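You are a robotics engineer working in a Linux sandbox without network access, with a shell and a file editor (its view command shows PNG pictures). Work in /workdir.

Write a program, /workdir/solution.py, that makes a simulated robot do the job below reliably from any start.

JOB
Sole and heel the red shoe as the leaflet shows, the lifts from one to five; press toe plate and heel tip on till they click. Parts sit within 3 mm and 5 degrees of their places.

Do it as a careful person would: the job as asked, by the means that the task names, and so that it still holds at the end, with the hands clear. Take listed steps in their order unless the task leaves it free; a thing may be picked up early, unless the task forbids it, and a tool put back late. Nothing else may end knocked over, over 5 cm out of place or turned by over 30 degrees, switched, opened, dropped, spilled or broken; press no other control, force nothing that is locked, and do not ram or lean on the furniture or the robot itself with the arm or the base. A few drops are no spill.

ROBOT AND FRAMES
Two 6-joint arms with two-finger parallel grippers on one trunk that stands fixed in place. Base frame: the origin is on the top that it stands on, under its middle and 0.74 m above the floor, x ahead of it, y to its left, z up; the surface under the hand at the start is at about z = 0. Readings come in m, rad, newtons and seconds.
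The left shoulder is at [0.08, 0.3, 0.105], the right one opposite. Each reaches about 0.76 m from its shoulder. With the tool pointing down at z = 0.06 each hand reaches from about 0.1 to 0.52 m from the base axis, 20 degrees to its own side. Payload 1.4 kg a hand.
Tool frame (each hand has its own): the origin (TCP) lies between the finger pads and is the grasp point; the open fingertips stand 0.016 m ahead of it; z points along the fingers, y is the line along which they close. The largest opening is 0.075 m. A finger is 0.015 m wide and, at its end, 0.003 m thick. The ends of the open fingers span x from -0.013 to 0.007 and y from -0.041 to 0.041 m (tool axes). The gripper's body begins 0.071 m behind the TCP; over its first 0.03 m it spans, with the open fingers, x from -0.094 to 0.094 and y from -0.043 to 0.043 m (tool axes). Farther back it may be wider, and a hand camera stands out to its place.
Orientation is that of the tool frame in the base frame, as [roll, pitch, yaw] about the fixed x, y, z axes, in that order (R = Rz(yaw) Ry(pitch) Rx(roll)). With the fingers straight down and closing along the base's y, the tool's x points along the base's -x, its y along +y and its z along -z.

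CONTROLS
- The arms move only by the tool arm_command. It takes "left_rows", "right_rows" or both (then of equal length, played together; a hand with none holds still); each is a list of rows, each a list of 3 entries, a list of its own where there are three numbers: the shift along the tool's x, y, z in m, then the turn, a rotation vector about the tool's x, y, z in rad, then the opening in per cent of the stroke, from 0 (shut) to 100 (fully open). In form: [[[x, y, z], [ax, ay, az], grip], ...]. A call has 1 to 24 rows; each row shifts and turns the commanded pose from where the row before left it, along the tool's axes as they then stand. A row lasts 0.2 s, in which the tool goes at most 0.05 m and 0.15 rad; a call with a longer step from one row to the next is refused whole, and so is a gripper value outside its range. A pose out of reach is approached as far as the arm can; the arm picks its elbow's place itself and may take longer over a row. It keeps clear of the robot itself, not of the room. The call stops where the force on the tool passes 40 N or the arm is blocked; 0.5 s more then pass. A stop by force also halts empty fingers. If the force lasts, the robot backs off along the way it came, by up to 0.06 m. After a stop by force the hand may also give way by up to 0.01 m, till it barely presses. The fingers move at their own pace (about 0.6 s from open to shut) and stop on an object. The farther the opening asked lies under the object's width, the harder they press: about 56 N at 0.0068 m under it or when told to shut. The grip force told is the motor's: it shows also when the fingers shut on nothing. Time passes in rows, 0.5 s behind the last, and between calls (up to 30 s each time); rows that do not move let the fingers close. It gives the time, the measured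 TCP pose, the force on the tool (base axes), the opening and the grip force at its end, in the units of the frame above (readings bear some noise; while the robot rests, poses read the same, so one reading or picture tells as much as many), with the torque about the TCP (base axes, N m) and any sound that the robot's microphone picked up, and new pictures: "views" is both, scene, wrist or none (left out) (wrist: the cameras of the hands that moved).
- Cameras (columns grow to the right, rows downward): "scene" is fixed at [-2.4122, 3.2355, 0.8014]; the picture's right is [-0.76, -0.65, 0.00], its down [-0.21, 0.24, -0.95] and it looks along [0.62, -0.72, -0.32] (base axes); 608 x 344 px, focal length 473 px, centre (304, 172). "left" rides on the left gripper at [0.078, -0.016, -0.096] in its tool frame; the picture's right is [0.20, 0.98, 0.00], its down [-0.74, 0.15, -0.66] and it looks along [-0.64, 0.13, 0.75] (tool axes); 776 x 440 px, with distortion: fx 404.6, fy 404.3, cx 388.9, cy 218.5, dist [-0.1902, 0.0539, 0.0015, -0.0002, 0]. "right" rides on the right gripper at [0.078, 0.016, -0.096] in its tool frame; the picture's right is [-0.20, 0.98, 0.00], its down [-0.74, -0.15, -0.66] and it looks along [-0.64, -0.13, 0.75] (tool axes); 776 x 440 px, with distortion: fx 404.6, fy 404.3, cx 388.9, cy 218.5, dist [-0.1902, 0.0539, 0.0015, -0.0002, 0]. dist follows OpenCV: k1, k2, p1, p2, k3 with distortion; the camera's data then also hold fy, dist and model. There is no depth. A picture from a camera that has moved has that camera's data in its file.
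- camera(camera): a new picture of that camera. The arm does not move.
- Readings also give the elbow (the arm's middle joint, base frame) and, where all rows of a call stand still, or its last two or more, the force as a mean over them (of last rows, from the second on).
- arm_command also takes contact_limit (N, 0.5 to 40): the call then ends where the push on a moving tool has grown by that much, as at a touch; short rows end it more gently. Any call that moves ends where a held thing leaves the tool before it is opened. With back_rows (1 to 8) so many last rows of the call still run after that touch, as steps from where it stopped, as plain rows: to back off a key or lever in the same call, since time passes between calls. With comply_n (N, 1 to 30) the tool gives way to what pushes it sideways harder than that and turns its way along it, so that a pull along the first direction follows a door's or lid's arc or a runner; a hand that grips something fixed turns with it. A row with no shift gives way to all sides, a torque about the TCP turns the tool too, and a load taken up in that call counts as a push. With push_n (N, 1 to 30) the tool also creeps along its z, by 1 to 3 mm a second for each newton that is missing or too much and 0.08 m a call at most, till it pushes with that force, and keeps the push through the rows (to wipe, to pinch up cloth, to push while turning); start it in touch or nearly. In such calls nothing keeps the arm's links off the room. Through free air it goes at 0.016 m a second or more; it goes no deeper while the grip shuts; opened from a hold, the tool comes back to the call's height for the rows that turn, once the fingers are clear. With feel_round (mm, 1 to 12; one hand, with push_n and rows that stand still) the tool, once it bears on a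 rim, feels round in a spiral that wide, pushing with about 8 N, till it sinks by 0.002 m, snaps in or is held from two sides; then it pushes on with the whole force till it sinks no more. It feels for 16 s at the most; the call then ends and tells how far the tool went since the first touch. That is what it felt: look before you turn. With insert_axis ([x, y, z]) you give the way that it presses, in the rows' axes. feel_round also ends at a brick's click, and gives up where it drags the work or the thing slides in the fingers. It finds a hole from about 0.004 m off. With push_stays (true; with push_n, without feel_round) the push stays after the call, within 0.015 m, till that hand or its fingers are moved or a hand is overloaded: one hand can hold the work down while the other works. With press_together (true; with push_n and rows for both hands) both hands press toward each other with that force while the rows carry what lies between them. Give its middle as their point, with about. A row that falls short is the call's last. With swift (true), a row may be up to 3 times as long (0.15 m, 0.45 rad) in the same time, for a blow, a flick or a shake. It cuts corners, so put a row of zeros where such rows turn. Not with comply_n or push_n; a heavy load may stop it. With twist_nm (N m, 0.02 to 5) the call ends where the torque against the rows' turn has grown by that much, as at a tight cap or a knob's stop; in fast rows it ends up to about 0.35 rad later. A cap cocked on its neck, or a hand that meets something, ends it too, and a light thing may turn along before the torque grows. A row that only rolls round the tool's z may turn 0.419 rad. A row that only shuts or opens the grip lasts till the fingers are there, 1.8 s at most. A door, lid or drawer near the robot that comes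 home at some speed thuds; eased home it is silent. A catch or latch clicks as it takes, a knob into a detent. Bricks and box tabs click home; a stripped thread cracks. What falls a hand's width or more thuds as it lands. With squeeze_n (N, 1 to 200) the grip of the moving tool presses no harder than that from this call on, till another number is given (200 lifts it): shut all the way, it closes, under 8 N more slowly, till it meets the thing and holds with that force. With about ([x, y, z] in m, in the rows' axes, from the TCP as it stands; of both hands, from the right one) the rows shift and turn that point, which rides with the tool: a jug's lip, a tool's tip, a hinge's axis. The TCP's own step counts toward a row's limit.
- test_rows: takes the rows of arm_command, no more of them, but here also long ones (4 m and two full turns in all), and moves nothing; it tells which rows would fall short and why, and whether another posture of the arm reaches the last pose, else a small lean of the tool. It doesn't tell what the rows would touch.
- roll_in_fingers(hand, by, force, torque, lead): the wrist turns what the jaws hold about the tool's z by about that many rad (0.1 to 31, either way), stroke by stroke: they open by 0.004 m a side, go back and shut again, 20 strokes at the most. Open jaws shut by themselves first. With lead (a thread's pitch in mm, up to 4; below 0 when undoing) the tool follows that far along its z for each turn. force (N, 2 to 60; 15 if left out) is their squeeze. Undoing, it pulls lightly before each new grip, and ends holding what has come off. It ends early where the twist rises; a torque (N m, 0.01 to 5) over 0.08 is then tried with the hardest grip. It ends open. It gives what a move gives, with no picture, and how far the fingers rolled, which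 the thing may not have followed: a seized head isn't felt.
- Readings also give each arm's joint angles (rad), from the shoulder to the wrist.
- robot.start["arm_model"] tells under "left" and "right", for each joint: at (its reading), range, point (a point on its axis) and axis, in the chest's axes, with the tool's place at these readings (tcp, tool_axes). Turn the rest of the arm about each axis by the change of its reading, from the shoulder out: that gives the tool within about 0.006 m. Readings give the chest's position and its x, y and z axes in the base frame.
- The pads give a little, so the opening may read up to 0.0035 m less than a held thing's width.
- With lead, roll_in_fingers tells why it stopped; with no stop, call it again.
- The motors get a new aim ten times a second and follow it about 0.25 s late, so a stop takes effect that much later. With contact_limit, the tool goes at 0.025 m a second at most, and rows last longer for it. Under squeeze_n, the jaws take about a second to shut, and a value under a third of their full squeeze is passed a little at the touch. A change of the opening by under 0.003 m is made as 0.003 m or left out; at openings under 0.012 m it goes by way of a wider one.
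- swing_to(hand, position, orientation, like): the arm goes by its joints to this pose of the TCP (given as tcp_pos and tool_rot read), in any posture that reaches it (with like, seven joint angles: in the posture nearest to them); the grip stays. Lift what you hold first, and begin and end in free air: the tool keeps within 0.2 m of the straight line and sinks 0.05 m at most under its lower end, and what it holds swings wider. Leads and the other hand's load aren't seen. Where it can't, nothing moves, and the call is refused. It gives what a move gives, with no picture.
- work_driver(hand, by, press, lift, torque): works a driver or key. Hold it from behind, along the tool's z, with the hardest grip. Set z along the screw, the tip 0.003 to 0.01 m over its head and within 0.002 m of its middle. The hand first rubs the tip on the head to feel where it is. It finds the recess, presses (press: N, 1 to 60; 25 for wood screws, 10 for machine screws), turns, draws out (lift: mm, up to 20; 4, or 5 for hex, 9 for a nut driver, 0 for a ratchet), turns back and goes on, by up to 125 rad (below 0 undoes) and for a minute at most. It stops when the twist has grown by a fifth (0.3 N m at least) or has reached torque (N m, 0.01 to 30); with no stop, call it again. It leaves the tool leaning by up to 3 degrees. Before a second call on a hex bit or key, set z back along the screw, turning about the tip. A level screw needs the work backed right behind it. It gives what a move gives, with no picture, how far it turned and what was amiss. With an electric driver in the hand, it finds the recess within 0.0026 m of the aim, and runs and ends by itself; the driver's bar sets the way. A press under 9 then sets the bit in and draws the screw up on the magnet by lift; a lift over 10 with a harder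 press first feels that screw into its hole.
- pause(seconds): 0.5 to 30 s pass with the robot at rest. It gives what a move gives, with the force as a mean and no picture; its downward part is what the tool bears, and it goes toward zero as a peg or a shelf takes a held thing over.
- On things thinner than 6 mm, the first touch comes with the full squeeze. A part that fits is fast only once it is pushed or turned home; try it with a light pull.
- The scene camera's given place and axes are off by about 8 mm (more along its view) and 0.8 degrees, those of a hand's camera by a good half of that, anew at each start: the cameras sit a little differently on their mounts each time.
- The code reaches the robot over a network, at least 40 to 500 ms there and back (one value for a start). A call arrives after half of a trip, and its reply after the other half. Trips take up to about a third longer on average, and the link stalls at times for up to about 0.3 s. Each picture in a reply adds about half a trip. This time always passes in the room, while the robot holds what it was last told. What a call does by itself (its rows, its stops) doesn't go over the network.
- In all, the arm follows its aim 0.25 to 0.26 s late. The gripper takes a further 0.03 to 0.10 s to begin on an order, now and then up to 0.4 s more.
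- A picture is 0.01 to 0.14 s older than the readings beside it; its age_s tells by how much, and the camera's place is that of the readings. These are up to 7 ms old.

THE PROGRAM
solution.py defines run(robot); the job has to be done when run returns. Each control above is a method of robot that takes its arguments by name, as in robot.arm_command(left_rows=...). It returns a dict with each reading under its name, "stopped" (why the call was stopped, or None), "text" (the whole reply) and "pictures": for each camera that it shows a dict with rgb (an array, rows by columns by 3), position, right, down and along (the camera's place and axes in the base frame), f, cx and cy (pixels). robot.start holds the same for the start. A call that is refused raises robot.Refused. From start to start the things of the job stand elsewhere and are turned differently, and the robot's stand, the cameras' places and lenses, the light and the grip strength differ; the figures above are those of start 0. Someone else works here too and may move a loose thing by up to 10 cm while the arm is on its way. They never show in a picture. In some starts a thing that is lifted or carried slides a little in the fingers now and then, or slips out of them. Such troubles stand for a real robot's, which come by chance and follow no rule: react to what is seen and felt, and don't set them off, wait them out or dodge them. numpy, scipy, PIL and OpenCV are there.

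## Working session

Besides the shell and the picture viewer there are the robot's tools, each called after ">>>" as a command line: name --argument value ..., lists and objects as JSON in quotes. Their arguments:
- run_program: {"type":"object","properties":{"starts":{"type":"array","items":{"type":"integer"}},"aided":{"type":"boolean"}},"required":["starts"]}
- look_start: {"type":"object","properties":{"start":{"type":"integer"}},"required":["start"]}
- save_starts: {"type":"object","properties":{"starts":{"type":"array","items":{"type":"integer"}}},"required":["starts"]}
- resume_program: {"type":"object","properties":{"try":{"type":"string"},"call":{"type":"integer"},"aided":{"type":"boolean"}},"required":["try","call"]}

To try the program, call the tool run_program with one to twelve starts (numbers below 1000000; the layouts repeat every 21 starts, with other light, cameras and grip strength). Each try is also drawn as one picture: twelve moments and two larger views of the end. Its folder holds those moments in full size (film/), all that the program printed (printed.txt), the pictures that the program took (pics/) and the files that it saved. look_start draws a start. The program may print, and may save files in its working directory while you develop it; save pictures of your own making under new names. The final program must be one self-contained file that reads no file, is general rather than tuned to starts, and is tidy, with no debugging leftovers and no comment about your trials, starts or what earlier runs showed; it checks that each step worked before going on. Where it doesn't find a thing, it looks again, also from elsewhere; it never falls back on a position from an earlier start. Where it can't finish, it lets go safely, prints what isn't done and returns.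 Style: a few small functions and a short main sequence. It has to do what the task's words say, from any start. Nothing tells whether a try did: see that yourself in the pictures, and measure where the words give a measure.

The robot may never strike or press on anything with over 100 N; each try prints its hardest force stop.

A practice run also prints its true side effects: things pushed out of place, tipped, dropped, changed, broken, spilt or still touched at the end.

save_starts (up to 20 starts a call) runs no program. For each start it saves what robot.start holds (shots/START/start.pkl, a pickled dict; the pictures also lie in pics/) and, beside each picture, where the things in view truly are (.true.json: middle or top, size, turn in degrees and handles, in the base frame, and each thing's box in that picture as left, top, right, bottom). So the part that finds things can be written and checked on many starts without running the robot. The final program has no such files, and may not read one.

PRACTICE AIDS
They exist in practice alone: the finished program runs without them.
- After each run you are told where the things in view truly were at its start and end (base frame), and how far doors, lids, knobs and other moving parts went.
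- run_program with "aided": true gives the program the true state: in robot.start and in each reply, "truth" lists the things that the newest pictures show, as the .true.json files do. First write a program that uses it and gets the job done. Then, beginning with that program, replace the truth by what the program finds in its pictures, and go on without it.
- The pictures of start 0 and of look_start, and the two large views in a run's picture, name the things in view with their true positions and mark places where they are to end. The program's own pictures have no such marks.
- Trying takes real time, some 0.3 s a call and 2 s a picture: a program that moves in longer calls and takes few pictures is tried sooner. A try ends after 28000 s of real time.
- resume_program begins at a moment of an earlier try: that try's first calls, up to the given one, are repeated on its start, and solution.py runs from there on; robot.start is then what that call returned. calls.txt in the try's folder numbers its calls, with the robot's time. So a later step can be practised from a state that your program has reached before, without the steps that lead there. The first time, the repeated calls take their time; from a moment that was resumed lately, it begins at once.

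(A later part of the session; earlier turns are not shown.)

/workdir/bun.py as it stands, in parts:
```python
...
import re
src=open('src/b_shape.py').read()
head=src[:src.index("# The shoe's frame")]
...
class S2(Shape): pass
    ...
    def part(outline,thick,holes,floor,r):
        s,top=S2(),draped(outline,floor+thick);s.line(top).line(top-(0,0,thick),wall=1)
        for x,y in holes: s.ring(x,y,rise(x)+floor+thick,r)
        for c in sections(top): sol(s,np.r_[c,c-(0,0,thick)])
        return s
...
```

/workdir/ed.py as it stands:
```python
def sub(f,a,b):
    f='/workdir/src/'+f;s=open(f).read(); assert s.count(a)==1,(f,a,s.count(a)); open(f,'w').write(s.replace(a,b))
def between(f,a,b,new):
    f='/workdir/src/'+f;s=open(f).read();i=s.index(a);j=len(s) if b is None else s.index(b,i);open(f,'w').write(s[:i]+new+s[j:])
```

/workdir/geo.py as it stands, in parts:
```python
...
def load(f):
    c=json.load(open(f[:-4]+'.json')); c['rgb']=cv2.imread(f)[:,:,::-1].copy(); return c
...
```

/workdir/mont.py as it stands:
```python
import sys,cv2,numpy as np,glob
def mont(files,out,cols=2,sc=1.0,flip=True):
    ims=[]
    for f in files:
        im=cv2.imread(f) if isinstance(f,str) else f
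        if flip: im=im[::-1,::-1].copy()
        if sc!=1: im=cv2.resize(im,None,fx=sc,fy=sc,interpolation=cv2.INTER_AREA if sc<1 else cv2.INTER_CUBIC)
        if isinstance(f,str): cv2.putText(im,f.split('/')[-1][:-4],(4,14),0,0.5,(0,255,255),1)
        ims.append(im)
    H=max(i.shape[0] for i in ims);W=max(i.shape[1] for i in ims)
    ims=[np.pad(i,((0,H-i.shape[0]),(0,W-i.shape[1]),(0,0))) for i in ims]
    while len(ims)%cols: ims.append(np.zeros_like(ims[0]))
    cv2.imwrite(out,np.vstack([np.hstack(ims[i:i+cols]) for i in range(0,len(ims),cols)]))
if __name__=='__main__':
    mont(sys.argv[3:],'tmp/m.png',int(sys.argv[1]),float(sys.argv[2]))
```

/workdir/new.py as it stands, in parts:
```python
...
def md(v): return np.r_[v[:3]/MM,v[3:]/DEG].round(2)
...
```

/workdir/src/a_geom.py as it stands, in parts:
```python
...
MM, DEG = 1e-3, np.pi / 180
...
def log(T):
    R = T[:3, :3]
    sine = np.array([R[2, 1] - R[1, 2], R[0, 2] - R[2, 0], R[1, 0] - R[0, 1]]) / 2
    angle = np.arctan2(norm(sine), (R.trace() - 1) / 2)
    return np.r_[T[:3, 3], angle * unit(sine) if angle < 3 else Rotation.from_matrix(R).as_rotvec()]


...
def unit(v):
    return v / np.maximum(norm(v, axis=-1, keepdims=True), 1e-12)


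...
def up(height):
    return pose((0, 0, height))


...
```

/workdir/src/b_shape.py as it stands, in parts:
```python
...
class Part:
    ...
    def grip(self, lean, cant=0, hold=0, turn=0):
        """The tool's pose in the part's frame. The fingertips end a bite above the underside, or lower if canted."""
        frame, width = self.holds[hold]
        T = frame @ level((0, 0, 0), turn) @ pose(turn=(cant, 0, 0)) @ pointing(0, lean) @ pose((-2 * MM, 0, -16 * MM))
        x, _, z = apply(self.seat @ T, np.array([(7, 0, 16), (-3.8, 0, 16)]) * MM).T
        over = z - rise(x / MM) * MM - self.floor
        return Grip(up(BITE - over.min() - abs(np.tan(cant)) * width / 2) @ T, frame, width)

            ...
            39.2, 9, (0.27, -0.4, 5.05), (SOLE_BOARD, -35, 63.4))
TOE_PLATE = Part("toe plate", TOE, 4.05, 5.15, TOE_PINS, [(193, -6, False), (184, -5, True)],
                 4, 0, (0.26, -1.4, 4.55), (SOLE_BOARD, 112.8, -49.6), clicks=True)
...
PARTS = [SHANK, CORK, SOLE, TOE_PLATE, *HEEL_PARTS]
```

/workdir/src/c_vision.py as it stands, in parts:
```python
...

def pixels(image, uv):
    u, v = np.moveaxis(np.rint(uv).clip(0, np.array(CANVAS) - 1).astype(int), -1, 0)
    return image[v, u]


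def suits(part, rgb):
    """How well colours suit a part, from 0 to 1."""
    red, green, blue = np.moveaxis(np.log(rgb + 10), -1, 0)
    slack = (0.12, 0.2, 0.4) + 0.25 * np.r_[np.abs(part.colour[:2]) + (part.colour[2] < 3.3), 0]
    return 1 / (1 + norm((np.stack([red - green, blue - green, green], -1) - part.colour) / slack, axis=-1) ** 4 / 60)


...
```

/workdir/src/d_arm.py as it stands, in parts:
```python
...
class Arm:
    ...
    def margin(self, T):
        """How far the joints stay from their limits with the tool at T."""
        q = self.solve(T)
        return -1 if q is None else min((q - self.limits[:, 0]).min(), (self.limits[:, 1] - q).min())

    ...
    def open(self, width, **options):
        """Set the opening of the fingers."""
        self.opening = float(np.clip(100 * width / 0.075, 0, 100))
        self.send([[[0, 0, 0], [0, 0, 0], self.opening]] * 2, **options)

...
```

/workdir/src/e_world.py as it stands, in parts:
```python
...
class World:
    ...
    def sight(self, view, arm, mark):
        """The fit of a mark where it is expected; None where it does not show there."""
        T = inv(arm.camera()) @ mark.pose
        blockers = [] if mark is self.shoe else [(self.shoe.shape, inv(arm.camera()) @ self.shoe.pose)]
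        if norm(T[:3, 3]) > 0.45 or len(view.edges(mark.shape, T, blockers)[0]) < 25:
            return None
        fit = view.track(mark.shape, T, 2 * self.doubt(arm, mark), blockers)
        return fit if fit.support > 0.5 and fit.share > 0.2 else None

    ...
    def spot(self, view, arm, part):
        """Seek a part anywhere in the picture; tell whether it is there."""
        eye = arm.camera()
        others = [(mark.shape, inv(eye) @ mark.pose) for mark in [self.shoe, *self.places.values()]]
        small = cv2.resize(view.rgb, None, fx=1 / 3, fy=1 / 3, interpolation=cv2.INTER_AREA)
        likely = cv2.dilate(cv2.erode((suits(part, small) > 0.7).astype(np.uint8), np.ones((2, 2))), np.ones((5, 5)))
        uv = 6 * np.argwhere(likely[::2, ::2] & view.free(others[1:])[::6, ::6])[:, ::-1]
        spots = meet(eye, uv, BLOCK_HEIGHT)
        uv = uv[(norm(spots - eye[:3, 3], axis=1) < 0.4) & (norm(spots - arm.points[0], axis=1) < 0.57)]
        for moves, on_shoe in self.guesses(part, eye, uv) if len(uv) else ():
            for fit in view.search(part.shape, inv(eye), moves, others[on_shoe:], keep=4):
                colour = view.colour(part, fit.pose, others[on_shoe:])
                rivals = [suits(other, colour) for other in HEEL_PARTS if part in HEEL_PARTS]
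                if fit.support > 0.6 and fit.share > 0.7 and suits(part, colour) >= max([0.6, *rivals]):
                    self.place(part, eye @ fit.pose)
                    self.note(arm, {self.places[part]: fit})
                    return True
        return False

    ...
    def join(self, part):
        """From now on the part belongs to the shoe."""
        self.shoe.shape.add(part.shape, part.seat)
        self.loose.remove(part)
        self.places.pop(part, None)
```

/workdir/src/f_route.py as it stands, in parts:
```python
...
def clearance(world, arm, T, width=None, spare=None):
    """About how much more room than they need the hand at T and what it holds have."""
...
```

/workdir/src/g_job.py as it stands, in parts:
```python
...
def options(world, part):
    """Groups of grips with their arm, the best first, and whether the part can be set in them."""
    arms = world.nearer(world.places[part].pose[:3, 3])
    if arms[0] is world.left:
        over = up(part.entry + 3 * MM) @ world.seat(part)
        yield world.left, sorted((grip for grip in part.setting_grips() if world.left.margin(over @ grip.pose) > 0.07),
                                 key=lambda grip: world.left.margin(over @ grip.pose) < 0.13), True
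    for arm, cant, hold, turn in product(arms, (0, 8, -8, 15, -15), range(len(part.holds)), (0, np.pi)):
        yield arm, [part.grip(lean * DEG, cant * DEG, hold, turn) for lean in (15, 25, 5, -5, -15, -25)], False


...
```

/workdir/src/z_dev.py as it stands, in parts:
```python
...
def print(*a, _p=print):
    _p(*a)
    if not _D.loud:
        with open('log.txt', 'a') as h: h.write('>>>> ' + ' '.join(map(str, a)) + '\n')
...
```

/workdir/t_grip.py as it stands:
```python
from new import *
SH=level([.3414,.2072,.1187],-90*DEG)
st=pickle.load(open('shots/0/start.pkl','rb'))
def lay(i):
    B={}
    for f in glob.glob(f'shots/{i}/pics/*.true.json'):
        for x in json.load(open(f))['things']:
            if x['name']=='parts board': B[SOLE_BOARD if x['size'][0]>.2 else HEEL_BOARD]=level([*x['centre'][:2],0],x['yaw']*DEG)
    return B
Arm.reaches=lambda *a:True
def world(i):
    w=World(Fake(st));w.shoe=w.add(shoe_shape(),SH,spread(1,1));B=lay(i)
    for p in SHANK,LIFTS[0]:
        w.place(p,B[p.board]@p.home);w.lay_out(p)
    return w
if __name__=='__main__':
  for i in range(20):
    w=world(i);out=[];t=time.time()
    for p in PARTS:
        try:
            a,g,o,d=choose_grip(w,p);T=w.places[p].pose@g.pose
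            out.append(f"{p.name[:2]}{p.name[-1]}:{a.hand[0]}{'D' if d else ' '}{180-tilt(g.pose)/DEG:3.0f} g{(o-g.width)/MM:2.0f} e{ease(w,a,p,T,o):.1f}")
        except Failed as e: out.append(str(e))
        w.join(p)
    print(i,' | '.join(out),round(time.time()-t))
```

```bash
cd /workdir; tail -n +11 runs/018_start14/log.txt | cut -c1-230
```

```text
[26 48s] fit_part shank
[26 48s] advance shank
[26 48s] seek shank
[28 50s]   look l shoe:0.80/0.2 loc [-0.   0.1 -0.1] F [-1.8  0.4  0.7] 
[28 50s] confirm shank
[30 55s]   look l shank:0.88/1.4 loc [0.1 0.1 0.1] F [-0.2 -0.7  0.5] 
[30 55s]    confirm -> True
[30 55s] choose_grip shank
[31 55s]   grip left tilt 21 [  0.   0.   0.   0.   0. 180.] (np.float64(0.027800000000000002), True) at [258.5 423.   27.8   0.2  -0.2 -69.9]
[31 55s] pick left shank  
[34 60s]   look l shank:0.91/0.9 sole:0.92/0.5 loc [-0.1 -0.1 -0.1] F [-2.  -1.2  0.5] 
[36 62s]   look l shank:0.90/0.8 sole:0.91/0.5 loc [ 0.3 -0.3  0.2] F [0.1 0.  2. ] 
[39 65s]   look l shank:0.88/0.8 sole:0.92/0.5 loc [ 0.2 -0.2  0.2] F [ 0.5 -0.5  1.2] 
[41 66s]   look l shank:0.87/0.8 sole:0.91/0.5 loc [-0.1 -0.2 -0.1] F [0.4 0.  2.5] 
[44 68s]   look l sole:0.91/0.5 loc [0.1 0.2 0.2] F [ 0.5 -0.1 -2.4] 
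[44 68s] insert shank
[46 74s]     check 0.84/0.6 True [ 0.   0.3  1.6 -0.1 -1.6  0.3]
[46 74s]   held 0.84/0.6 moved [ 0.   0.2  1.6 -0.  -1.6  0.2] w 0.0146
[46 74s]   look l shoe:0.93/0.3 corkf:0.67/0.7 loc [0.2 0.3 0.1] F [ 2.  -1.3  1.5]  seat [-1.3 -1.3 65.7  0.1 -1.5 -0.1] T[-0.3 -2.4 63.4] yaw -1 tilt 0
[48 75s]   look l shoe:0.92/0.3 corkf:0.71/0.7 loc [-0.1 -0.  -0.2] F [3.2 0.1 1.9]  seat [ 1.2 -0.7 47.8 -0.3 -0.5 -0.1] T[ 0.7 -1.4 44.4] yaw 0 tilt 2
[48 75s] thread shank
[50 76s]   look l shoe:0.88/0.3 corkf:0.73/0.7 loc [-0.1  0.  -0.2] F [0.  0.1 0.9]  seat [-0.   0.4 45.5 -0.2 -0.  -0.1] T[-0.3 -0.4 42.4] yaw 0 tilt 2
[52 78s]   look l shoe:0.92/0.3 corkf:0.68/0.7 loc [-0.1  0.1 -0.2] F [3.4 0.9 0.6]  seat [ 0.  -0.  38.5 -0.4 -0.1 -0.1] T[ 0.7 -0.4 35.4] yaw 0 tilt 2
[52 78s]    thread -> True
[54 81s]   look l shoe:0.88/0.3 loc [-0.2 -0.4 -0.3] F [1.4 3.4 5.9]  seat [ 1.1 -0.7  6.6  0.  -0.4 -0.1] T[ 0.7 -0.4  4.4] yaw 0 tilt 1
[56 82s]   look l shoe:0.89/0.3 loc [-0.1 -0.3 -0.2] F [2.  1.6 5.1]  seat [ 1.3 -0.7  6.8  0.2 -0.5 -0.1] T[ 0.7 -0.4  4.4] yaw 0 tilt 0
[58 83s]   look l shoe:0.89/0.3 loc [-0.1 -0.1 -0.2] F [-4.6  4.5  2. ]  seat [ 1.  -0.5  6.4 -0.1 -0.3 -0.1] T[ 0.7 -0.4  4.4] yaw 0 tilt 0
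[60 84s]   look l shoe:0.89/0.3 loc [-0.1 -0.1 -0.2] F [-3.7  1.7  3. ]  seat [ 1.1 -0.5  6.3 -0.2 -0.4 -0.1] T[ 0.7 -0.4  4.4] yaw 0 tilt 0
[62 86s]   look l shoe:0.89/0.3 loc [-0.1 -0.1 -0.2] F [1.2 0.7 6.6]  seat [ 1.  -0.5  6.3 -0.2 -0.4 -0.1] T[ 0.7 -0.4  4.4] yaw 0 tilt 0
[63 87s] let_go left
[66 92s] inspect shank
[67 92s]     check 0.89/0.8 False [-0.1 -0.2  0.1 -0.  -0.1 -0.1]
[67 92s]   inspected shank True [-0.1 -0.2  0.1 -0.  -0.1 -0.1] [ 0.7 -0.4  0.4] yaw 0 tilt 0
[67 92s]    advance -> True
[67 92s] fit_part cork filler
[67 92s] advance cork filler
[67 92s] confirm cork filler
[69 97s]   look l shoe:0.78/0.2 corkf:0.80/1.3 sole:0.91/0.9 toepl:0.77/0.9 loc [-0.1  0.3 -0.1] F [-0.4  0.4  2.6] 
[69 97s]    confirm -> True
[69 97s] choose_grip cork filler
[70 97s]   grip left tilt 15 [ 0.1 -0.   0.   0.   0.  90. ] (np.float64(0.062161747177262236), True) at [299.2 312.4  20.2  -0.2  -0.3 -70.2]
[70 97s] pick left cork filler  
[73 101s]   look l corkf:0.81/1.3 sole:0.92/0.9 toepl:0.71/1.1 loc [-0.3  0.  -0.1] F [0.2 0.4 2. ] 
[75 103s]   look l corkf:0.77/1.3 sole:0.89/0.8 toepl:0.86/1.2 loc [ 0.1 -0.9  0.2] F [-0.3 -0.4  1.6] 
[78 105s]   look l corkf:0.78/1.3 sole:0.91/0.6 toepl:0.90/1.3 loc [ 0.1 -0.6  0.3] F [ 3.1 -0.6  1. ] 
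[80 106s]   look l corkf:0.81/1.3 sole:0.91/0.6 toepl:0.89/1.3 loc [ 0.1 -0.3  0.2] F [ 0.2 -0.1  1.8] 
[82 107s]   look l corkf:0.81/1.3 sole:0.92/0.6 toepl:0.88/1.3 loc [0.  0.1 0.2] F [-0.1  1.6  2.2] 
[85 110s]   held 0.83/1.1 moved [-0.   0.4  0.4 -0.1  0.1 -0.4] w 0.0486
[85 110s]   look l sole:0.92/0.6 toepl:0.86/1.4 loc [-0.1  0.3  0.1] F [-0.5  1.  -2.5] 
[85 110s] insert cork filler
[87 114s]   look l shoe:0.70/1.4 toepl:0.86/1.3 loc [ 0.2 -0.8 -0. ] F [-3.8  3.  -3.7]  seat [ 4.6  0.8 20.2 -0.  -0.3  0. ] T[ 5.1 -0.6 20.4] yaw 0 tilt 1
[89 116s]   look l shoe:0.71/1.3 toepl:0.88/1.3 loc [-0.1 -0.3  0.1] F [ 2.1 -3.1  2.4]  seat [-0.7 -1.2 11.8 -0.2  0.3  0.1] T[ 0.1 -1.6 11.4] yaw 0 tilt 1
[91 117s]   look l shoe:0.75/1.4 toepl:0.88/1.3 loc [ 0.1 -0.2  0.1] F [ 2.6 -3.5  2.5]  seat [-1.  -1.6  7.1 -0.3  0.4  0.1] T[-0.9 -1.6  6.4] yaw 0 tilt 1
[93 118s]   look l shoe:0.74/1.4 toepl:0.87/1.3 loc [-0.1 -0.2  0.2] F [ 3.8 -4.6  2.4]  seat [-0.4 -0.4  6.   0.   0.2 -0.2] T[ 0.1 -0.6  5.4] yaw 0 tilt 1
[95 120s]   look l shoe:0.73/1.4 toepl:0.85/1.3 loc [-0.1 -0.1  0.1] F [-2.5  2.3 -3. ]  seat [-1.2  0.1  6.2  0.1  0.  -0. ] T[-0.9 -0.6  6.4] yaw 0 tilt 1
[97 121s]   look l shoe:0.73/1.4 toepl:0.86/1.3 loc [-0.1  0.   0. ] F [-2.9  3.2 -1. ]  seat [-1.   0.2  6.3  0.1 -0.  -0.1] T[-0.9  0.4  6.4] yaw 0 tilt 1
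[99 122s]   look l shoe:0.73/1.4 toepl:0.88/1.3 loc [-0.2  0.4  0.1] F [-3.5  4.  -2.7]  seat [-0.6 -0.   6.4  0.2 -0.  -0.2] T[-0.9  0.4  6.4] yaw 0 tilt 1
[100 124s] let_go left
[103 129s] inspect cork filler
[104 129s]     check 0.72/1.3 False [-0.1 -0.5  0.1  0.3  0.  -0.7]
[104 129s]   inspected cork filler True [-0.1 -0.5  0.1  0.3  0.  -0.7] [ 0.1 -0.6  0.4] yaw -1 tilt 0
[104 129s]    advance -> True
[104 129s] fit_part sole
[104 129s] advance sole
[104 129s] confirm sole
[106 134s]   look l sole:0.86/1.0 loc [ 0.4  0.  -0.1] F [-4.3 -2.2 -1.5] 
[106 134s]    confirm -> True
[106 134s] choose_grip sole
[107 134s]   grip left tilt 21 [  0.    0.2   0.    0.    0.  180. ] (np.float64(0.06545653961172188), True) at [375.  433.3  27.   -0.3   0.1 -69.6]
[107 134s] pick left sole  
[110 140s]   look l sole:0.86/0.6 loc [-0.5  0.1 -0.6] F [-0.5  0.6  0.7] 
[112 142s]   look l sole:0.81/0.6 loc [ 0.1 -0.1 -0. ] F [-0.1 -0.3  2.5] 
[115 145s]   look l sole:0.75/0.5 loc [ 0.2 -0.1  0.1] F [0.1 0.5 1.1] 
[117 146s]   look l sole:0.81/0.5 loc [-0.  -0.1 -0.1] F [-0.5 -1.1  1.1] 
[119 147s]   look l sole:0.81/0.5 loc [-0.1 -0.1 -0.1] F [-0.7 -0.3  1.9] 
[121 148s]   look l sole:0.83/0.5 loc [-0.1 -0.1 -0. ] F [ 2.2  2.4 -0.8] 
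[123 149s]   look l sole:0.82/0.5 loc [-0.1 -0.  -0.2] F [0.2 0.3 0.6] 
[126 152s]   held 0.89/0.5 moved [-0.3 -0.1  0.2  0.  -0.  -0.3] w 0.052
[126 152s]   look l  loc [0. 0. 0.] F [-1.7 -2.9 -1.5] 
[126 152s] insert sole
[128 157s]   look l  loc [0. 0. 0.] F [-2.5 -1.2  0.1]  seat [-0.9  0.8 53.5 -0.   0.7  0. ] T[ 0.  -0.  52.8] yaw 0 tilt 1
[130 158s]   look l  loc [0. 0. 0.] F [ 3.5 -0.9  1.2]  seat [-0.  -1.  45.7 -0.4  0.3 -0. ] T[ 1.  -2.  44.8] yaw 0 tilt 1
[130 158s] thread sole
[132 159s]   look l  loc [0. 0. 0.] F [ 3.7 -0.9  1.5]  seat [ 0.1 -0.7 42.1 -0.3  0.2  0. ] T[ 1.  -1.  41.8] yaw 0 tilt 0
[134 160s]   look l  loc [0. 0. 0.] F [ 2.1 -0.8  1.3]  seat [-1.2 -0.6 41.1 -0.1 -0.4  0.3] T[ 0.  -1.  40.8] yaw 0 tilt 0
[136 161s]   look l  loc [0. 0. 0.] F [ 4.  -0.1  1.3]  seat [ 0.2  0.6 42.   0.3 -0.3  0.1] T[ 0.   1.  41.8] yaw 0 tilt 0
[138 162s]   look l  loc [0. 0. 0.] F [-1.5  0.2 -1.3]  seat [ 0.5  0.8 41.8  0.1 -0.2 -0. ] T[ 0.   1.  41.8] yaw 0 tilt 0
[140 164s]   look l  loc [0. 0. 0.] F [ 1.4 -0.2 -0.1]  seat [ 1.8 -0.  41.3  0.1 -0.1 -0.3] T[ 2.  -0.  40.8] yaw 0 tilt 0
[142 165s]   look l  loc [0. 0. 0.] F [ 1.6  0.3 -2.1]  seat [ 1.2 -0.  41.1  0.   0.  -0.1] T[ 1.  -1.  40.8] yaw 0 tilt 0
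[144 166s]   look l  loc [0. 0. 0.] F [ 2.7 -0.6  1. ]  seat [ 0.2  0.1 41.2  0.   0.  -0. ] T[ 1.  -1.  40.8] yaw 0 tilt 0
[146 168s]   look l  loc [0. 0. 0.] F [ 2.8 -0.5  0.5]  seat [-0.7  0.2 36.6 -0.   0.   0.2] T[ 0.  -0.  35.8] yaw 0 tilt 0
[146 168s]    thread -> True
[148 170s]   look l  loc [0. 0. 0.] F [ 1.8 -0.5  1.7]  seat [-0.6 -0.1 11.7  0.1  0.   0.2] T[ 0.  -0.  11.8] yaw 0 tilt 0
[150 171s]   look l  loc [0. 0. 0.] F [-2.8  0.4 -3.3]  seat [-0.2  0.1 10.1 -0.1  0.1 -0.2] T[ 0.  -0.   9.8] yaw 0 tilt 0
[151 173s] let_go left
[154 177s] inspect sole
[155 177s]     check 0.82/0.6 False [-0.1 -0.3  0.1  0.  -0.1 -0.1]
[155 177s]   inspected sole True [-0.1 -0.3  0.1  0.  -0.1 -0.1] [ 0.  -0.   0.8] yaw 0 tilt 0
[155 177s]    advance -> True
[155 177s] fit_part toe plate
[155 177s] advance toe plate
[155 177s] confirm toe plate
[158 184s]   look l shoe:0.77/0.3 toepl:0.74/1.3 loc [0.  0.  0.1] F [ 0.7 -0.5  2.1] 
[158 184s]    confirm -> True
[158 184s] choose_grip toe plate
[159 184s]   grip left tilt 25 [ -9.   1.   0.   0.   0. 180.] (np.float64(0.06568750000000001), False) at [319.8 255.8  20.   -0.1   0.2 -69.8]
[159 184s] pick left toe plate  
[163 193s]   look l toepl:0.93/1.0 loc [0.2 0.2 0.1] F [1.1 0.5 1.1] 
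[165 195s]   look l toepl:0.93/1.0 loc [ 0.  -0.1  0.1] F [0.4 0.3 1.1] 
[168 197s]   look l toepl:0.92/1.0 loc [ 0.1 -0.   0.2] F [ 0.4 -0.2  0.6] 
[170 198s]   look l toepl:0.93/1.0 loc [0. 0. 0.] F [-1.9 -0.4  1.5] 
>>>> The fingers missed the toe plate.
[171 200s] recover
[175 205s] advance toe plate
[175 205s] confirm toe plate
[178 212s]   look l shoe:0.75/0.3 loc [0.1 0.  0.1] F [0.3 0.3 2.3] 
[180 214s]   look l shoe:0.79/0.3 loc [-0.2 -0.3 -0.2] F [-3.   0.2 -1.9] 
[180 214s]    confirm -> False
[180 214s] seek toe plate
[182 218s]   look l shoe:0.70/0.4 loc [0.2 0.3 0.1] F [ 0.9 -0.7  2.8] 
[182 218s] confirm toe plate
[184 224s]   look l  loc [0. 0. 0.] F [-5.  -2.7 -3. ] 
[186 226s]   look l  loc [0. 0. 0.] F [2.9 0.5 0. ] 
[188 232s]   look l  loc [0. 0. 0.] F [-5.1 -2.9 -2.7] 
[191 239s]   look l  loc [0. 0. 0.] F [-5.  -1.3 -2.5] 
[191 239s]    confirm -> False
[193 244s]   look l shoe:0.78/0.4 loc [ 0.4 -0.7  0. ] F [ 1.8 -2.8  2.4] 
[193 244s] confirm toe plate
[195 247s]   look l toepl:0.56/1.3 loc [0. 0. 0.] F [ 0.3 -0.4  1.3] 
[197 249s]   look l  loc [0. 0. 0.] F [-0.8  0.  -0.6] 
[199 254s]   look l toepl:0.92/1.3 loc [-0.  0. -0.] F [-0.1 -1.3  1.3] 
[199 254s]    confirm -> True
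[199 254s] choose_grip toe plate
>>>> Stopped: the toe plate lies out of reach. Not done: toe plate, lift 1, lift 2, lift 3, lift 4, lift 5, heel tip.
[199 254s] recover
>>>> cpu 33
```

View /workdir/runs/018_start14/film.png

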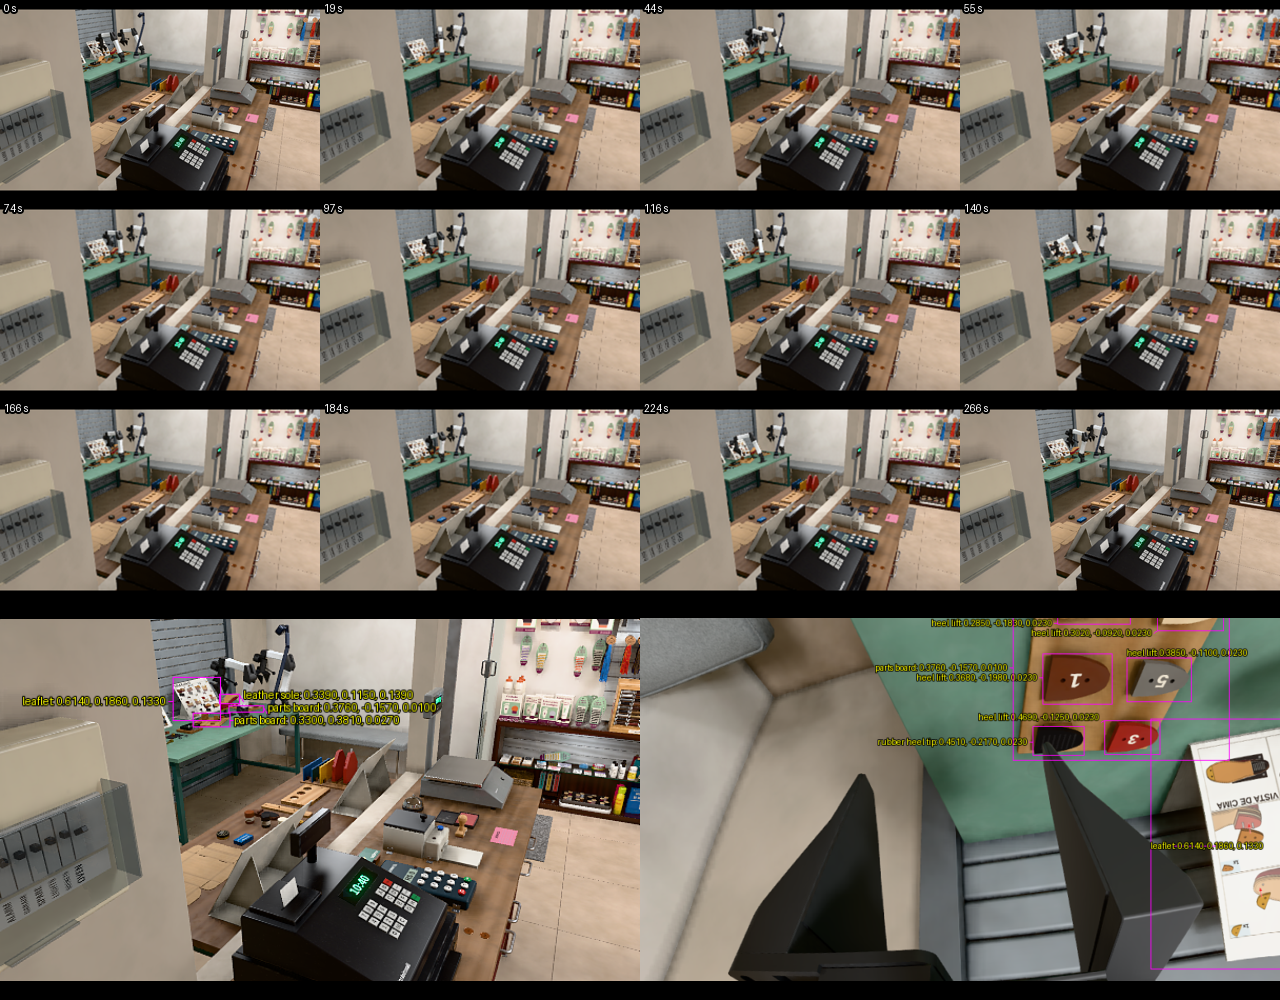

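```bash
cd /workdir; d=runs/018_start14; python mont.py 2 0.7 $d/o158.jpg $d/o170.jpg $d/o182.jpg $d/o199.jpg; python - <<'E'
import pickle
L=pickle.load(open('runs/018_start14/log.pkl','rb'))
for i in range(168,176):
    n,kw,r=L[i]
    print(i,n,r.get('stopped'),r.get('left_grip_width'),r.get('left_finger_force'),r.get('heard'),r.get('left_tcp_pos'),[(x['centre'],x['yaw'],x.get('tilt')) for x in r.get('truth',[]) if x['name']=='toe plate'])
E
```

```text
168 camera None None None None None [([0.324, 0.257, 0.022], -69.0, 0)]
169 arm_command None 0.066 0.1 None [0.3193, 0.2697, 0.0369] [([0.324, 0.257, 0.022], -69.0, 0)]
170 camera None None None None None [([0.324, 0.257, 0.022], -69.0, 0)]
171 arm_command None 0.0257 53.4 None [0.3188, 0.2701, 0.0357] [([0.323, 0.237, 0.011], -108.0, 42)]
172 arm_command None 0.0338 0.0 None [0.3199, 0.2699, 0.0355] [([0.323, 0.237, 0.011], -108.0, 42)]
173 arm_command None 0.0338 0.0 None [0.3203, 0.2696, 0.0525] [([0.323, 0.237, 0.011], -108.0, 42)]
174 arm_command None 0.0749 0.0 None [0.3209, 0.2692, 0.0543] [([0.323, 0.237, 0.011], -108.0, 42)]
175 arm_command None 0.0749 0.1 None [0.3209, 0.2692, 0.0543] [([0.323, 0.237, 0.011], -108.0, 42)]
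```

View /workdir/tmp/m.png

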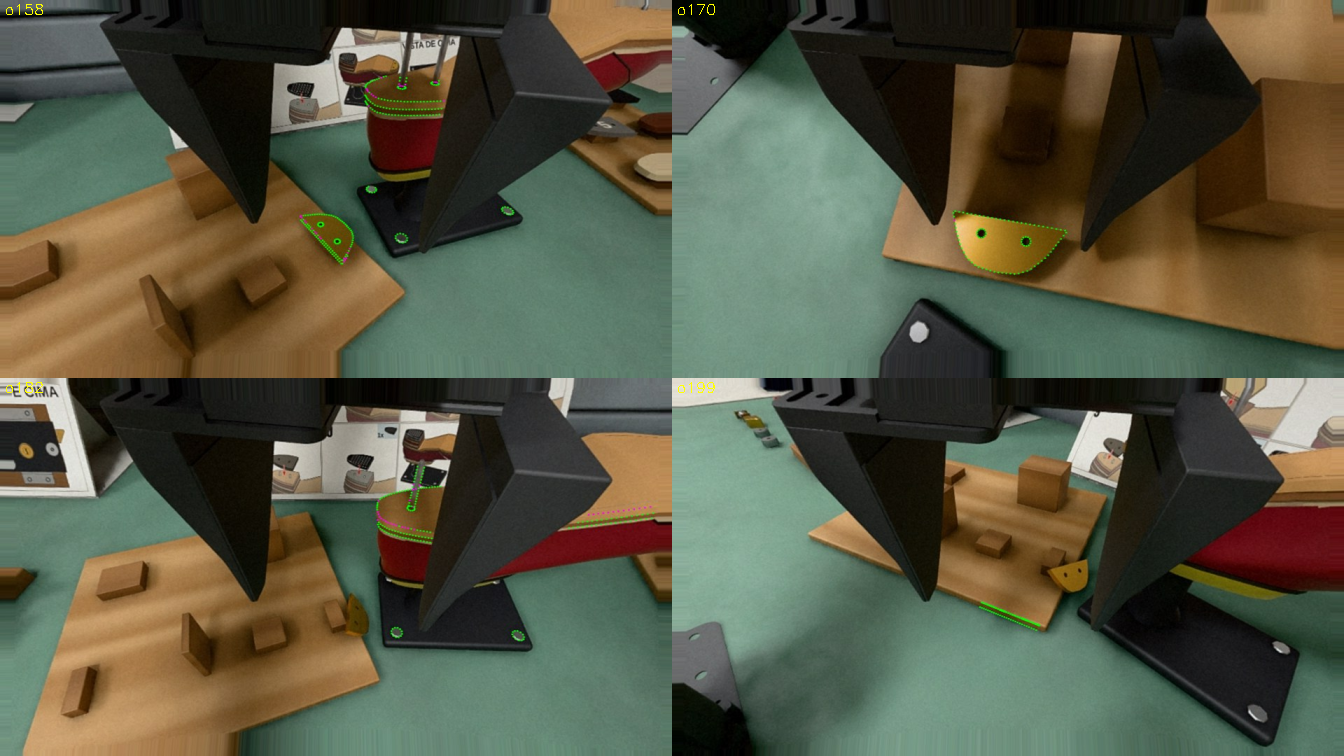

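```bash
cd /workdir; cat > t9.py <<'E'
from t_grip import *
for i in (1,13,14):
    w=world(i)
    for p in PARTS[:3]: w.join(p)
    p=TOE_PLATE;a=w.left;P=w.places[p].pose
    print(i,md(log(P)))
    for turn in 0,np.pi:
      for cant in (0,5,-5,8,-8,12,-12,15,-15,20,-20):
        row=[]
        for lean in (-35,-25,-15,-5,5,15,25,35,42):
            g=p.grip(lean*DEG,cant*DEG,0,turn);T=P@g.pose
            m=a.margin(T)
            row.append('  .   ' if m<.07 else f"{min(clearance(w,a,up(h)@T,g.width+.008,p) for h in (.0025,.015,.03,.045))/MM:6.1f}")
        print('  turn',round(turn),f'cant {cant:3d}',' '.join(row))
E
OMP_NUM_THREADS=1 python t9.py
```

```text
1 [323.16 270.55  20.     0.     0.   -76.  ]
  turn 0 cant   0   .       0.6   -2.5   -7.1   -7.3   -6.7   -7.3   -1.2    3.8
  turn 0 cant   5   .       0.3   -7.2  -13.4  -13.5  -14.4   -9.1   -6.2   -1.4
  turn 0 cant  -5   .      -1.6    3.7    0.5   -0.1    0.8    1.1    5.4    5.3
  turn 0 cant   8   .      -1.1   -9.6  -17.5  -17.2  -17.8  -12.4   -8.5   -4.9
  turn 0 cant  -8   .      -3.7    5.3    5.1    4.4    5.3    5.2    5.1    5.0
  turn 0 cant  12   .      .     -12.3  -22.5  -21.5  -22.7  -17.4  -11.6   -8.9
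  turn 0 cant -12   .      -5.7    5.0    5.2    5.2    5.1    4.9    4.7    4.6
  turn 0 cant  15   .      .     -13.6  -24.0  -23.8  -25.2  -21.5  -13.7  -12.2
  turn 0 cant -15   .      -8.1    4.3    5.0    5.0    4.8    4.6    4.4    4.3
  turn 0 cant  20   .      .     -15.0  -27.7  -27.3  -28.0  -26.2  -18.6  -17.9
  turn 0 cant -20   .     -12.2    1.9    3.6    3.8    3.9    4.0    3.7    3.6
  turn 3 cant   0   .      .      .      .      .      .      .      .      .   
  turn 3 cant   5   .      .      .      .      .      .      .      .      .   
  turn 3 cant  -5   .      .      .      .      .      .      .      .      .   
  turn 3 cant   8   .      .      .      .      .      .      .      .      .   
  turn 3 cant  -8   .      .      .      .      .      .      .      .      .   
  turn 3 cant  12   .      .      .      .      .      .      .      .      .   
  turn 3 cant -12   .      .      .      .      .      .      .      .      .   
  turn 3 cant  15   .      .      .      .      .      .      .      .      .   
  turn 3 cant -15   .      .      .      .      .      .      .      .      .   
  turn 3 cant  20   .      .      .      .      .      .      .      .      .   
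  turn 3 cant -20   .      .      .      .      .      .      .      .      .   
13 [341.16 259.12  20.     0.     0.   -62.  ]
  turn 0 cant   0   .      -2.6   -2.5   -1.8  -13.7  -23.6  -22.6  -16.6  -16.1
  turn 0 cant   5   .      -6.1   -6.0   -6.4  -13.5  -26.7  -27.0  -21.5  -21.4
  turn 0 cant  -5   .      -1.6    4.6   -0.8  -12.4  -18.3  -17.4  -11.7  -10.1
  turn 0 cant   8   .      .      -3.5   -9.2  -13.9  -26.2  -28.2  -23.4  -23.8
  turn 0 cant  -8   .      -3.7    5.3    0.2   -9.5  -14.7  -14.1   -9.3   -8.8
  turn 0 cant  12   .      .      -6.6   -8.3  -14.4  -25.8  -27.5  -26.2  -27.0
  turn 0 cant -12   .      -5.7    5.0    2.8   -5.2  -10.0   -9.1   -7.8   -5.9
  turn 0 cant  15   .      .      -8.3  -12.2  -15.4  -26.2  -29.5  -28.1  -28.3
  turn 0 cant -15   .      -8.1    4.3    4.9   -1.9   -6.8   -5.4   -3.0   -1.5
  turn 0 cant  20   .      .     -11.8  -15.0  -16.4  -28.3  -29.8  -29.8  -29.7
  turn 0 cant -20   .     -12.2    1.9    3.6    3.8   -0.9    0.1    1.7    2.5
  turn 3 cant   0   .      .      .      .      .      .      .      .      .   
  turn 3 cant   5   .      .      .      .      .      .      .      .      .   
  turn 3 cant  -5   .      .      .      .      .      .      .      .      .   
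  turn 3 cant   8   .      .      .      .      .      .      .      .      .   
  turn 3 cant  -8   .      .      .      .      .      .      .      .      .   
  turn 3 cant  12   .      .      .      .      .      .      .      .      .   
  turn 3 cant -12   .      .      .      .      .      .      .      .      .   
  turn 3 cant  15   .      .      .      .      .      .      .      .      .   
  turn 3 cant -15   .      .      .      .      .      .      .      .      .   
  turn 3 cant  20   .      .      .      .      .      .      .      .      .   
  turn 3 cant -20   .      .      .      .      .      .      .      .      .   
14 [324.12 257.92  20.     0.     0.   -69.  ]
  turn 0 cant   0   .       0.0   -9.1  -17.0  -18.5  -11.7   -9.8   -7.7   -3.8
  turn 0 cant   5   .      -5.2  -10.9  -21.7  -23.6  -17.4  -16.1  -11.5   -8.4
  turn 0 cant  -5   .      -1.6   -5.7  -10.3  -11.6   -7.8   -8.5   -4.7    2.2
  turn 0 cant   8   .      -6.5  -11.4  -22.8  -23.9  -20.2  -19.9  -14.6  -11.7
  turn 0 cant  -8   .      -3.7   -2.5   -6.7   -7.8   -6.3   -6.2   -2.3    5.0
  turn 0 cant  12   .      .     -12.2  -23.1  -26.0  -23.5  -24.0  -18.3  -17.3
  turn 0 cant -12   .      -5.7    1.9   -1.7   -1.8    0.3    0.7    4.2    4.6
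  turn 0 cant  15   .      .     -12.7  -23.1  -28.1  -25.7  -24.9  -20.8  -21.2
  turn 0 cant -15   .      -8.1    4.3    2.1    2.7    4.8    4.6    4.4    4.3
  turn 0 cant  20   .      .     -13.8  -23.1  -28.4  -28.9  -29.6  -26.1  -25.4
  turn 0 cant -20   .     -12.2    1.9    3.6    3.8    3.9    4.0    3.7    3.6
  turn 3 cant   0   .      .      .      .      .      .      .      .      .   
  turn 3 cant   5   .      .      .      .      .      .      .      .      .   
  turn 3 cant  -5   .      .      .      .      .      .      .      .      .   
  turn 3 cant   8   .      .      .      .      .      .      .      .      .   
  turn 3 cant  -8   .      .      .      .      .      .      .      .      .   
  turn 3 cant  12   .      .      .      .      .      .      .      .      .   
  turn 3 cant -12   .      .      .      .      .      .      .      .      .   
  turn 3 cant  15   .      .      .      .      .      .      .      .      .   
  turn 3 cant -15   .      .      .      .      .      .      .      .      .   
  turn 3 cant  20   .      .      .      .      .      .      .      .      .   
  turn 3 cant -20   .      .      .      .      .      .      .      .      .   
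```

```bash
cd /workdir; python - <<'E'
from ed import *
sub('b_shape.py','[(193, -6, False), (184, -5, True)]','[(193, -6, False)]')
sub('g_job.py','''    for arm, cant, hold, turn in product(arms, (0, 8, -8, 15, -15), range(len(part.holds)), (0, np.pi)):
        yield arm, [part.grip(lean * DEG, cant * DEG, hold, turn) for lean in (15, 25, 5, -5, -15, -25)], False''',
'''    for arm, cant, hold, turn in product(arms, (0, 7, -7, 13, -13, 20, -20), range(len(part.holds)), (0, np.pi)):
        yield arm, [part.grip(lean * DEG, cant * DEG, hold, turn) for lean in (15, 25, 5, -5, 35, -15, 42, -25)], False''')
sub('e_world.py','''        return fit if fit.support > 0.5 and fit.share > 0.2 else None''','''        return fit if fit.support > 0.5 and fit.share > 0.2 and (mark is self.shoe or facing(fit.pose) > 0.25) else None''')
sub('e_world.py','''                if fit.support > 0.6 and fit.share > 0.7 and suits(part, colour) >= max([0.6, *rivals]):''','''                clear = fit.support > 0.6 and fit.share > 0.7 and facing(fit.pose) > 0.35
                if clear and suits(part, colour) >= max([0.6, *rivals]):''')
sub('c_vision.py','''def pixels(''','''def facing(T):
    """How squarely the top of a thing at T faces the camera, from -1 to 1."""
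    return -unit(T[:3, 3]) @ T[:3, 2]


def pixels(''')
E
./build.sh dev; OMP_NUM_THREADS=1 python t_grip.py | grep -E '^(1|13|14) ' | cut -c1-120
```

```text
1465 lines
1 shk:lD 21 g12 e1.0 | cor:lD 15 g12 e1.0 | soe:lD 21 g12 e1.0 | toe:l  42 g12 e1.0 | li1:r  15 g12 e1.0 | li2:r  15 g12
13 shk:lD 21 g12 e1.0 | cor:lD 15 g12 e1.0 | soe:lD 21 g12 e1.0 | toe:l  17 g12 e1.0 | li1:r  15 g12 e1.0 | li2:r  15 g1
14 shk:lD 21 g12 e1.0 | cor:lD 15 g12 e1.0 | soe:lD 21 g12 e1.0 | toe:l  25 g 6 e0.2 | li1:r  15 g12 e1.0 | li2:r  15 g1
```

>>> run_program --starts '[14,13,2]' --aided true

```text
start 14: the program ran to its end; ended at 815 s after 666 calls; force stops 0; side effects: none; picture: runs/019_start14/film.png
truly, at the start (base frame, m): leather sole middle [0.385, 0.402, 0.04], turned -69.0 degrees; heel lift middle [0.368, -0.198, 0.023], turned -101.0 degrees; heel lift middle [0.469, -0.125, 0.023], turned -101.0 degrees; heel lift middle [0.385, -0.11, 0.023], turned -101.0 degrees; rubber heel tip middle [0.451, -0.217, 0.023], turned -101.0 degrees; parts board middle [0.33, 0.381, 0.027], turned -69.0 degrees; parts board middle [0.376, -0.157, 0.01], turned -101.0 degrees; leaflet middle [0.614, 0.186, 0.133], turned -88.0 degrees
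truly, at the end (base frame, m): leather sole middle [0.339, 0.115, 0.139], turned -90.0 degrees; heel lift middle [0.341, 0.199, 0.127], turned -90.0 degrees; heel lift middle [0.341, 0.199, 0.133], turned -90.0 degrees; heel lift middle [0.341, 0.198, 0.139], turned -90.0 degrees; heel lift middle [0.341, 0.197, 0.145], turned -90.0 degrees; heel lift middle [0.341, 0.197, 0.151], turned -90.0 degrees; rubber heel tip middle [0.341, 0.196, 0.158], turned -89.0 degrees; parts board middle [0.331, 0.379, 0.027], turned -69.0 degrees; parts board middle [0.376, -0.157, 0.01], turned -101.0 degrees; leaflet middle [0.614, 0.186, 0.133], turned -88.0 degrees
The fingers missed the toe plate.
The fingers missed the toe plate.
cpu 90

start 13: the program ran to its end; ended at 236 s after 154 calls; force stops 0; side effects: none; picture: runs/019_start13/film.png
truly, at the start (base frame, m): leather sole middle [0.384, 0.41, 0.04], turned -62.0 degrees; toe plate middle [0.344, 0.259, 0.022], turned -62.0 degrees; parts board middle [0.332, 0.382, 0.027], turned -62.0 degrees; leaflet middle [0.622, 0.236, 0.133], turned -88.0 degrees; parts board middle [0.229, -0.153, 0.01], turned -92.0 degrees
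truly, at the end (base frame, m): shank middle [0.342, 0.138, 0.134], turned -90.0 degrees; cork filler middle [0.339, 0.055, 0.153], turned -90.0 degrees; leather sole middle [0.384, 0.41, 0.04], turned -62.0 degrees; heel lift middle [0.227, -0.194, 0.023], turned -92.0 degrees; heel lift middle [0.146, -0.1, 0.023], turned -92.0 degrees; heel lift middle [0.316, -0.107, 0.023], turned -92.0 degrees; heel lift middle [0.142, -0.193, 0.023], turned -92.0 degrees; heel lift middle [0.231, -0.105, 0.023], turned -92.0 degrees; rubber heel tip middle [0.312, -0.201, 0.023], turned -92.0 degrees; parts board middle [0.332, 0.382, 0.027], turned -62.0 degrees; parts board middle [0.229, -0.153, 0.01], turned -92.0 degrees; leaflet middle [0.622, 0.236, 0.133], turned -88.0 degrees
The cork filler is not where it was.
Stopped: the right hand cannot reach a place. Not done: cork filler, sole, toe plate, lift 1, lift 2, lift 3, lift 4, lift 5, heel tip.
cpu 24

start 2: the program ran to its end; ended at 491 s after 349 calls; force stops 0; side effects: none; picture: runs/019_start2/film.png
truly, at the start (base frame, m): shank middle [0.297, 0.48, 0.039], turned -102.0 degrees; leather sole middle [0.393, 0.405, 0.04], turned -102.0 degrees; heel lift middle [0.44, -0.192, 0.023], turned -98.0 degrees; heel lift middle [0.368, -0.09, 0.023], turned -98.0 degrees; heel lift middle [0.536, -0.113, 0.023], turned -98.0 degrees; heel lift middle [0.355, -0.183, 0.023], turned -98.0 degrees; heel lift middle [0.452, -0.103, 0.023], turned -98.0 degrees; rubber heel tip middle [0.524, -0.206, 0.023], turned -98.0 degrees; parts board middle [0.335, 0.418, 0.027], turned -102.0 degrees; parts board middle [0.445, -0.151, 0.01], turned -98.0 degrees; leaflet middle [0.612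, 0.226, 0.133], turned -89.0 degrees
truly, at the end (base frame, m): cork filler middle [0.235, 0.097, 0.002], turned -105.0 degrees; leather sole middle [0.393, 0.405, 0.04], turned -102.0 degrees; heel lift middle [0.44, -0.192, 0.023], turned -98.0 degrees; heel lift middle [0.367, -0.088, 0.023], turned -101.0 degrees; heel lift middle [0.536, -0.113, 0.023], turned -98.0 degrees; heel lift middle [0.355, -0.183, 0.023], turned -98.0 degrees; heel lift middle [0.452, -0.103, 0.023], turned -98.0 degrees; toe plate middle [0.263, 0.317, 0.022], turned -102.0 degrees; rubber heel tip middle [0.524, -0.206, 0.023], turned -98.0 degrees; parts board middle [0.335, 0.418, 0.027], turned -102.0 degrees; parts board middle [0.445, -0.151, 0.01], turned -98.0 degrees; leaflet middle [0.612, 0.226, 0.133], turned -89.0 degrees
The cork filler slipped from the fingers.
The cork filler is not where it was.
The cork filler is not where it was.
The cork filler is not where it was.
The cork filler is not where it was.
The cork filler is not where it was.
The cork filler is not where it was.
The fingers missed the cork filler.
The fingers missed the cork filler.
The fingers missed the cork filler.
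The fingers missed the cork filler.
The fingers missed the cork filler.
Stopped: the cork filler could not be set. Not done: cork filler, sole, toe plate, lift 1, lift 2, lift 3, lift 4, lift 5, heel tip.
cpu 36
```

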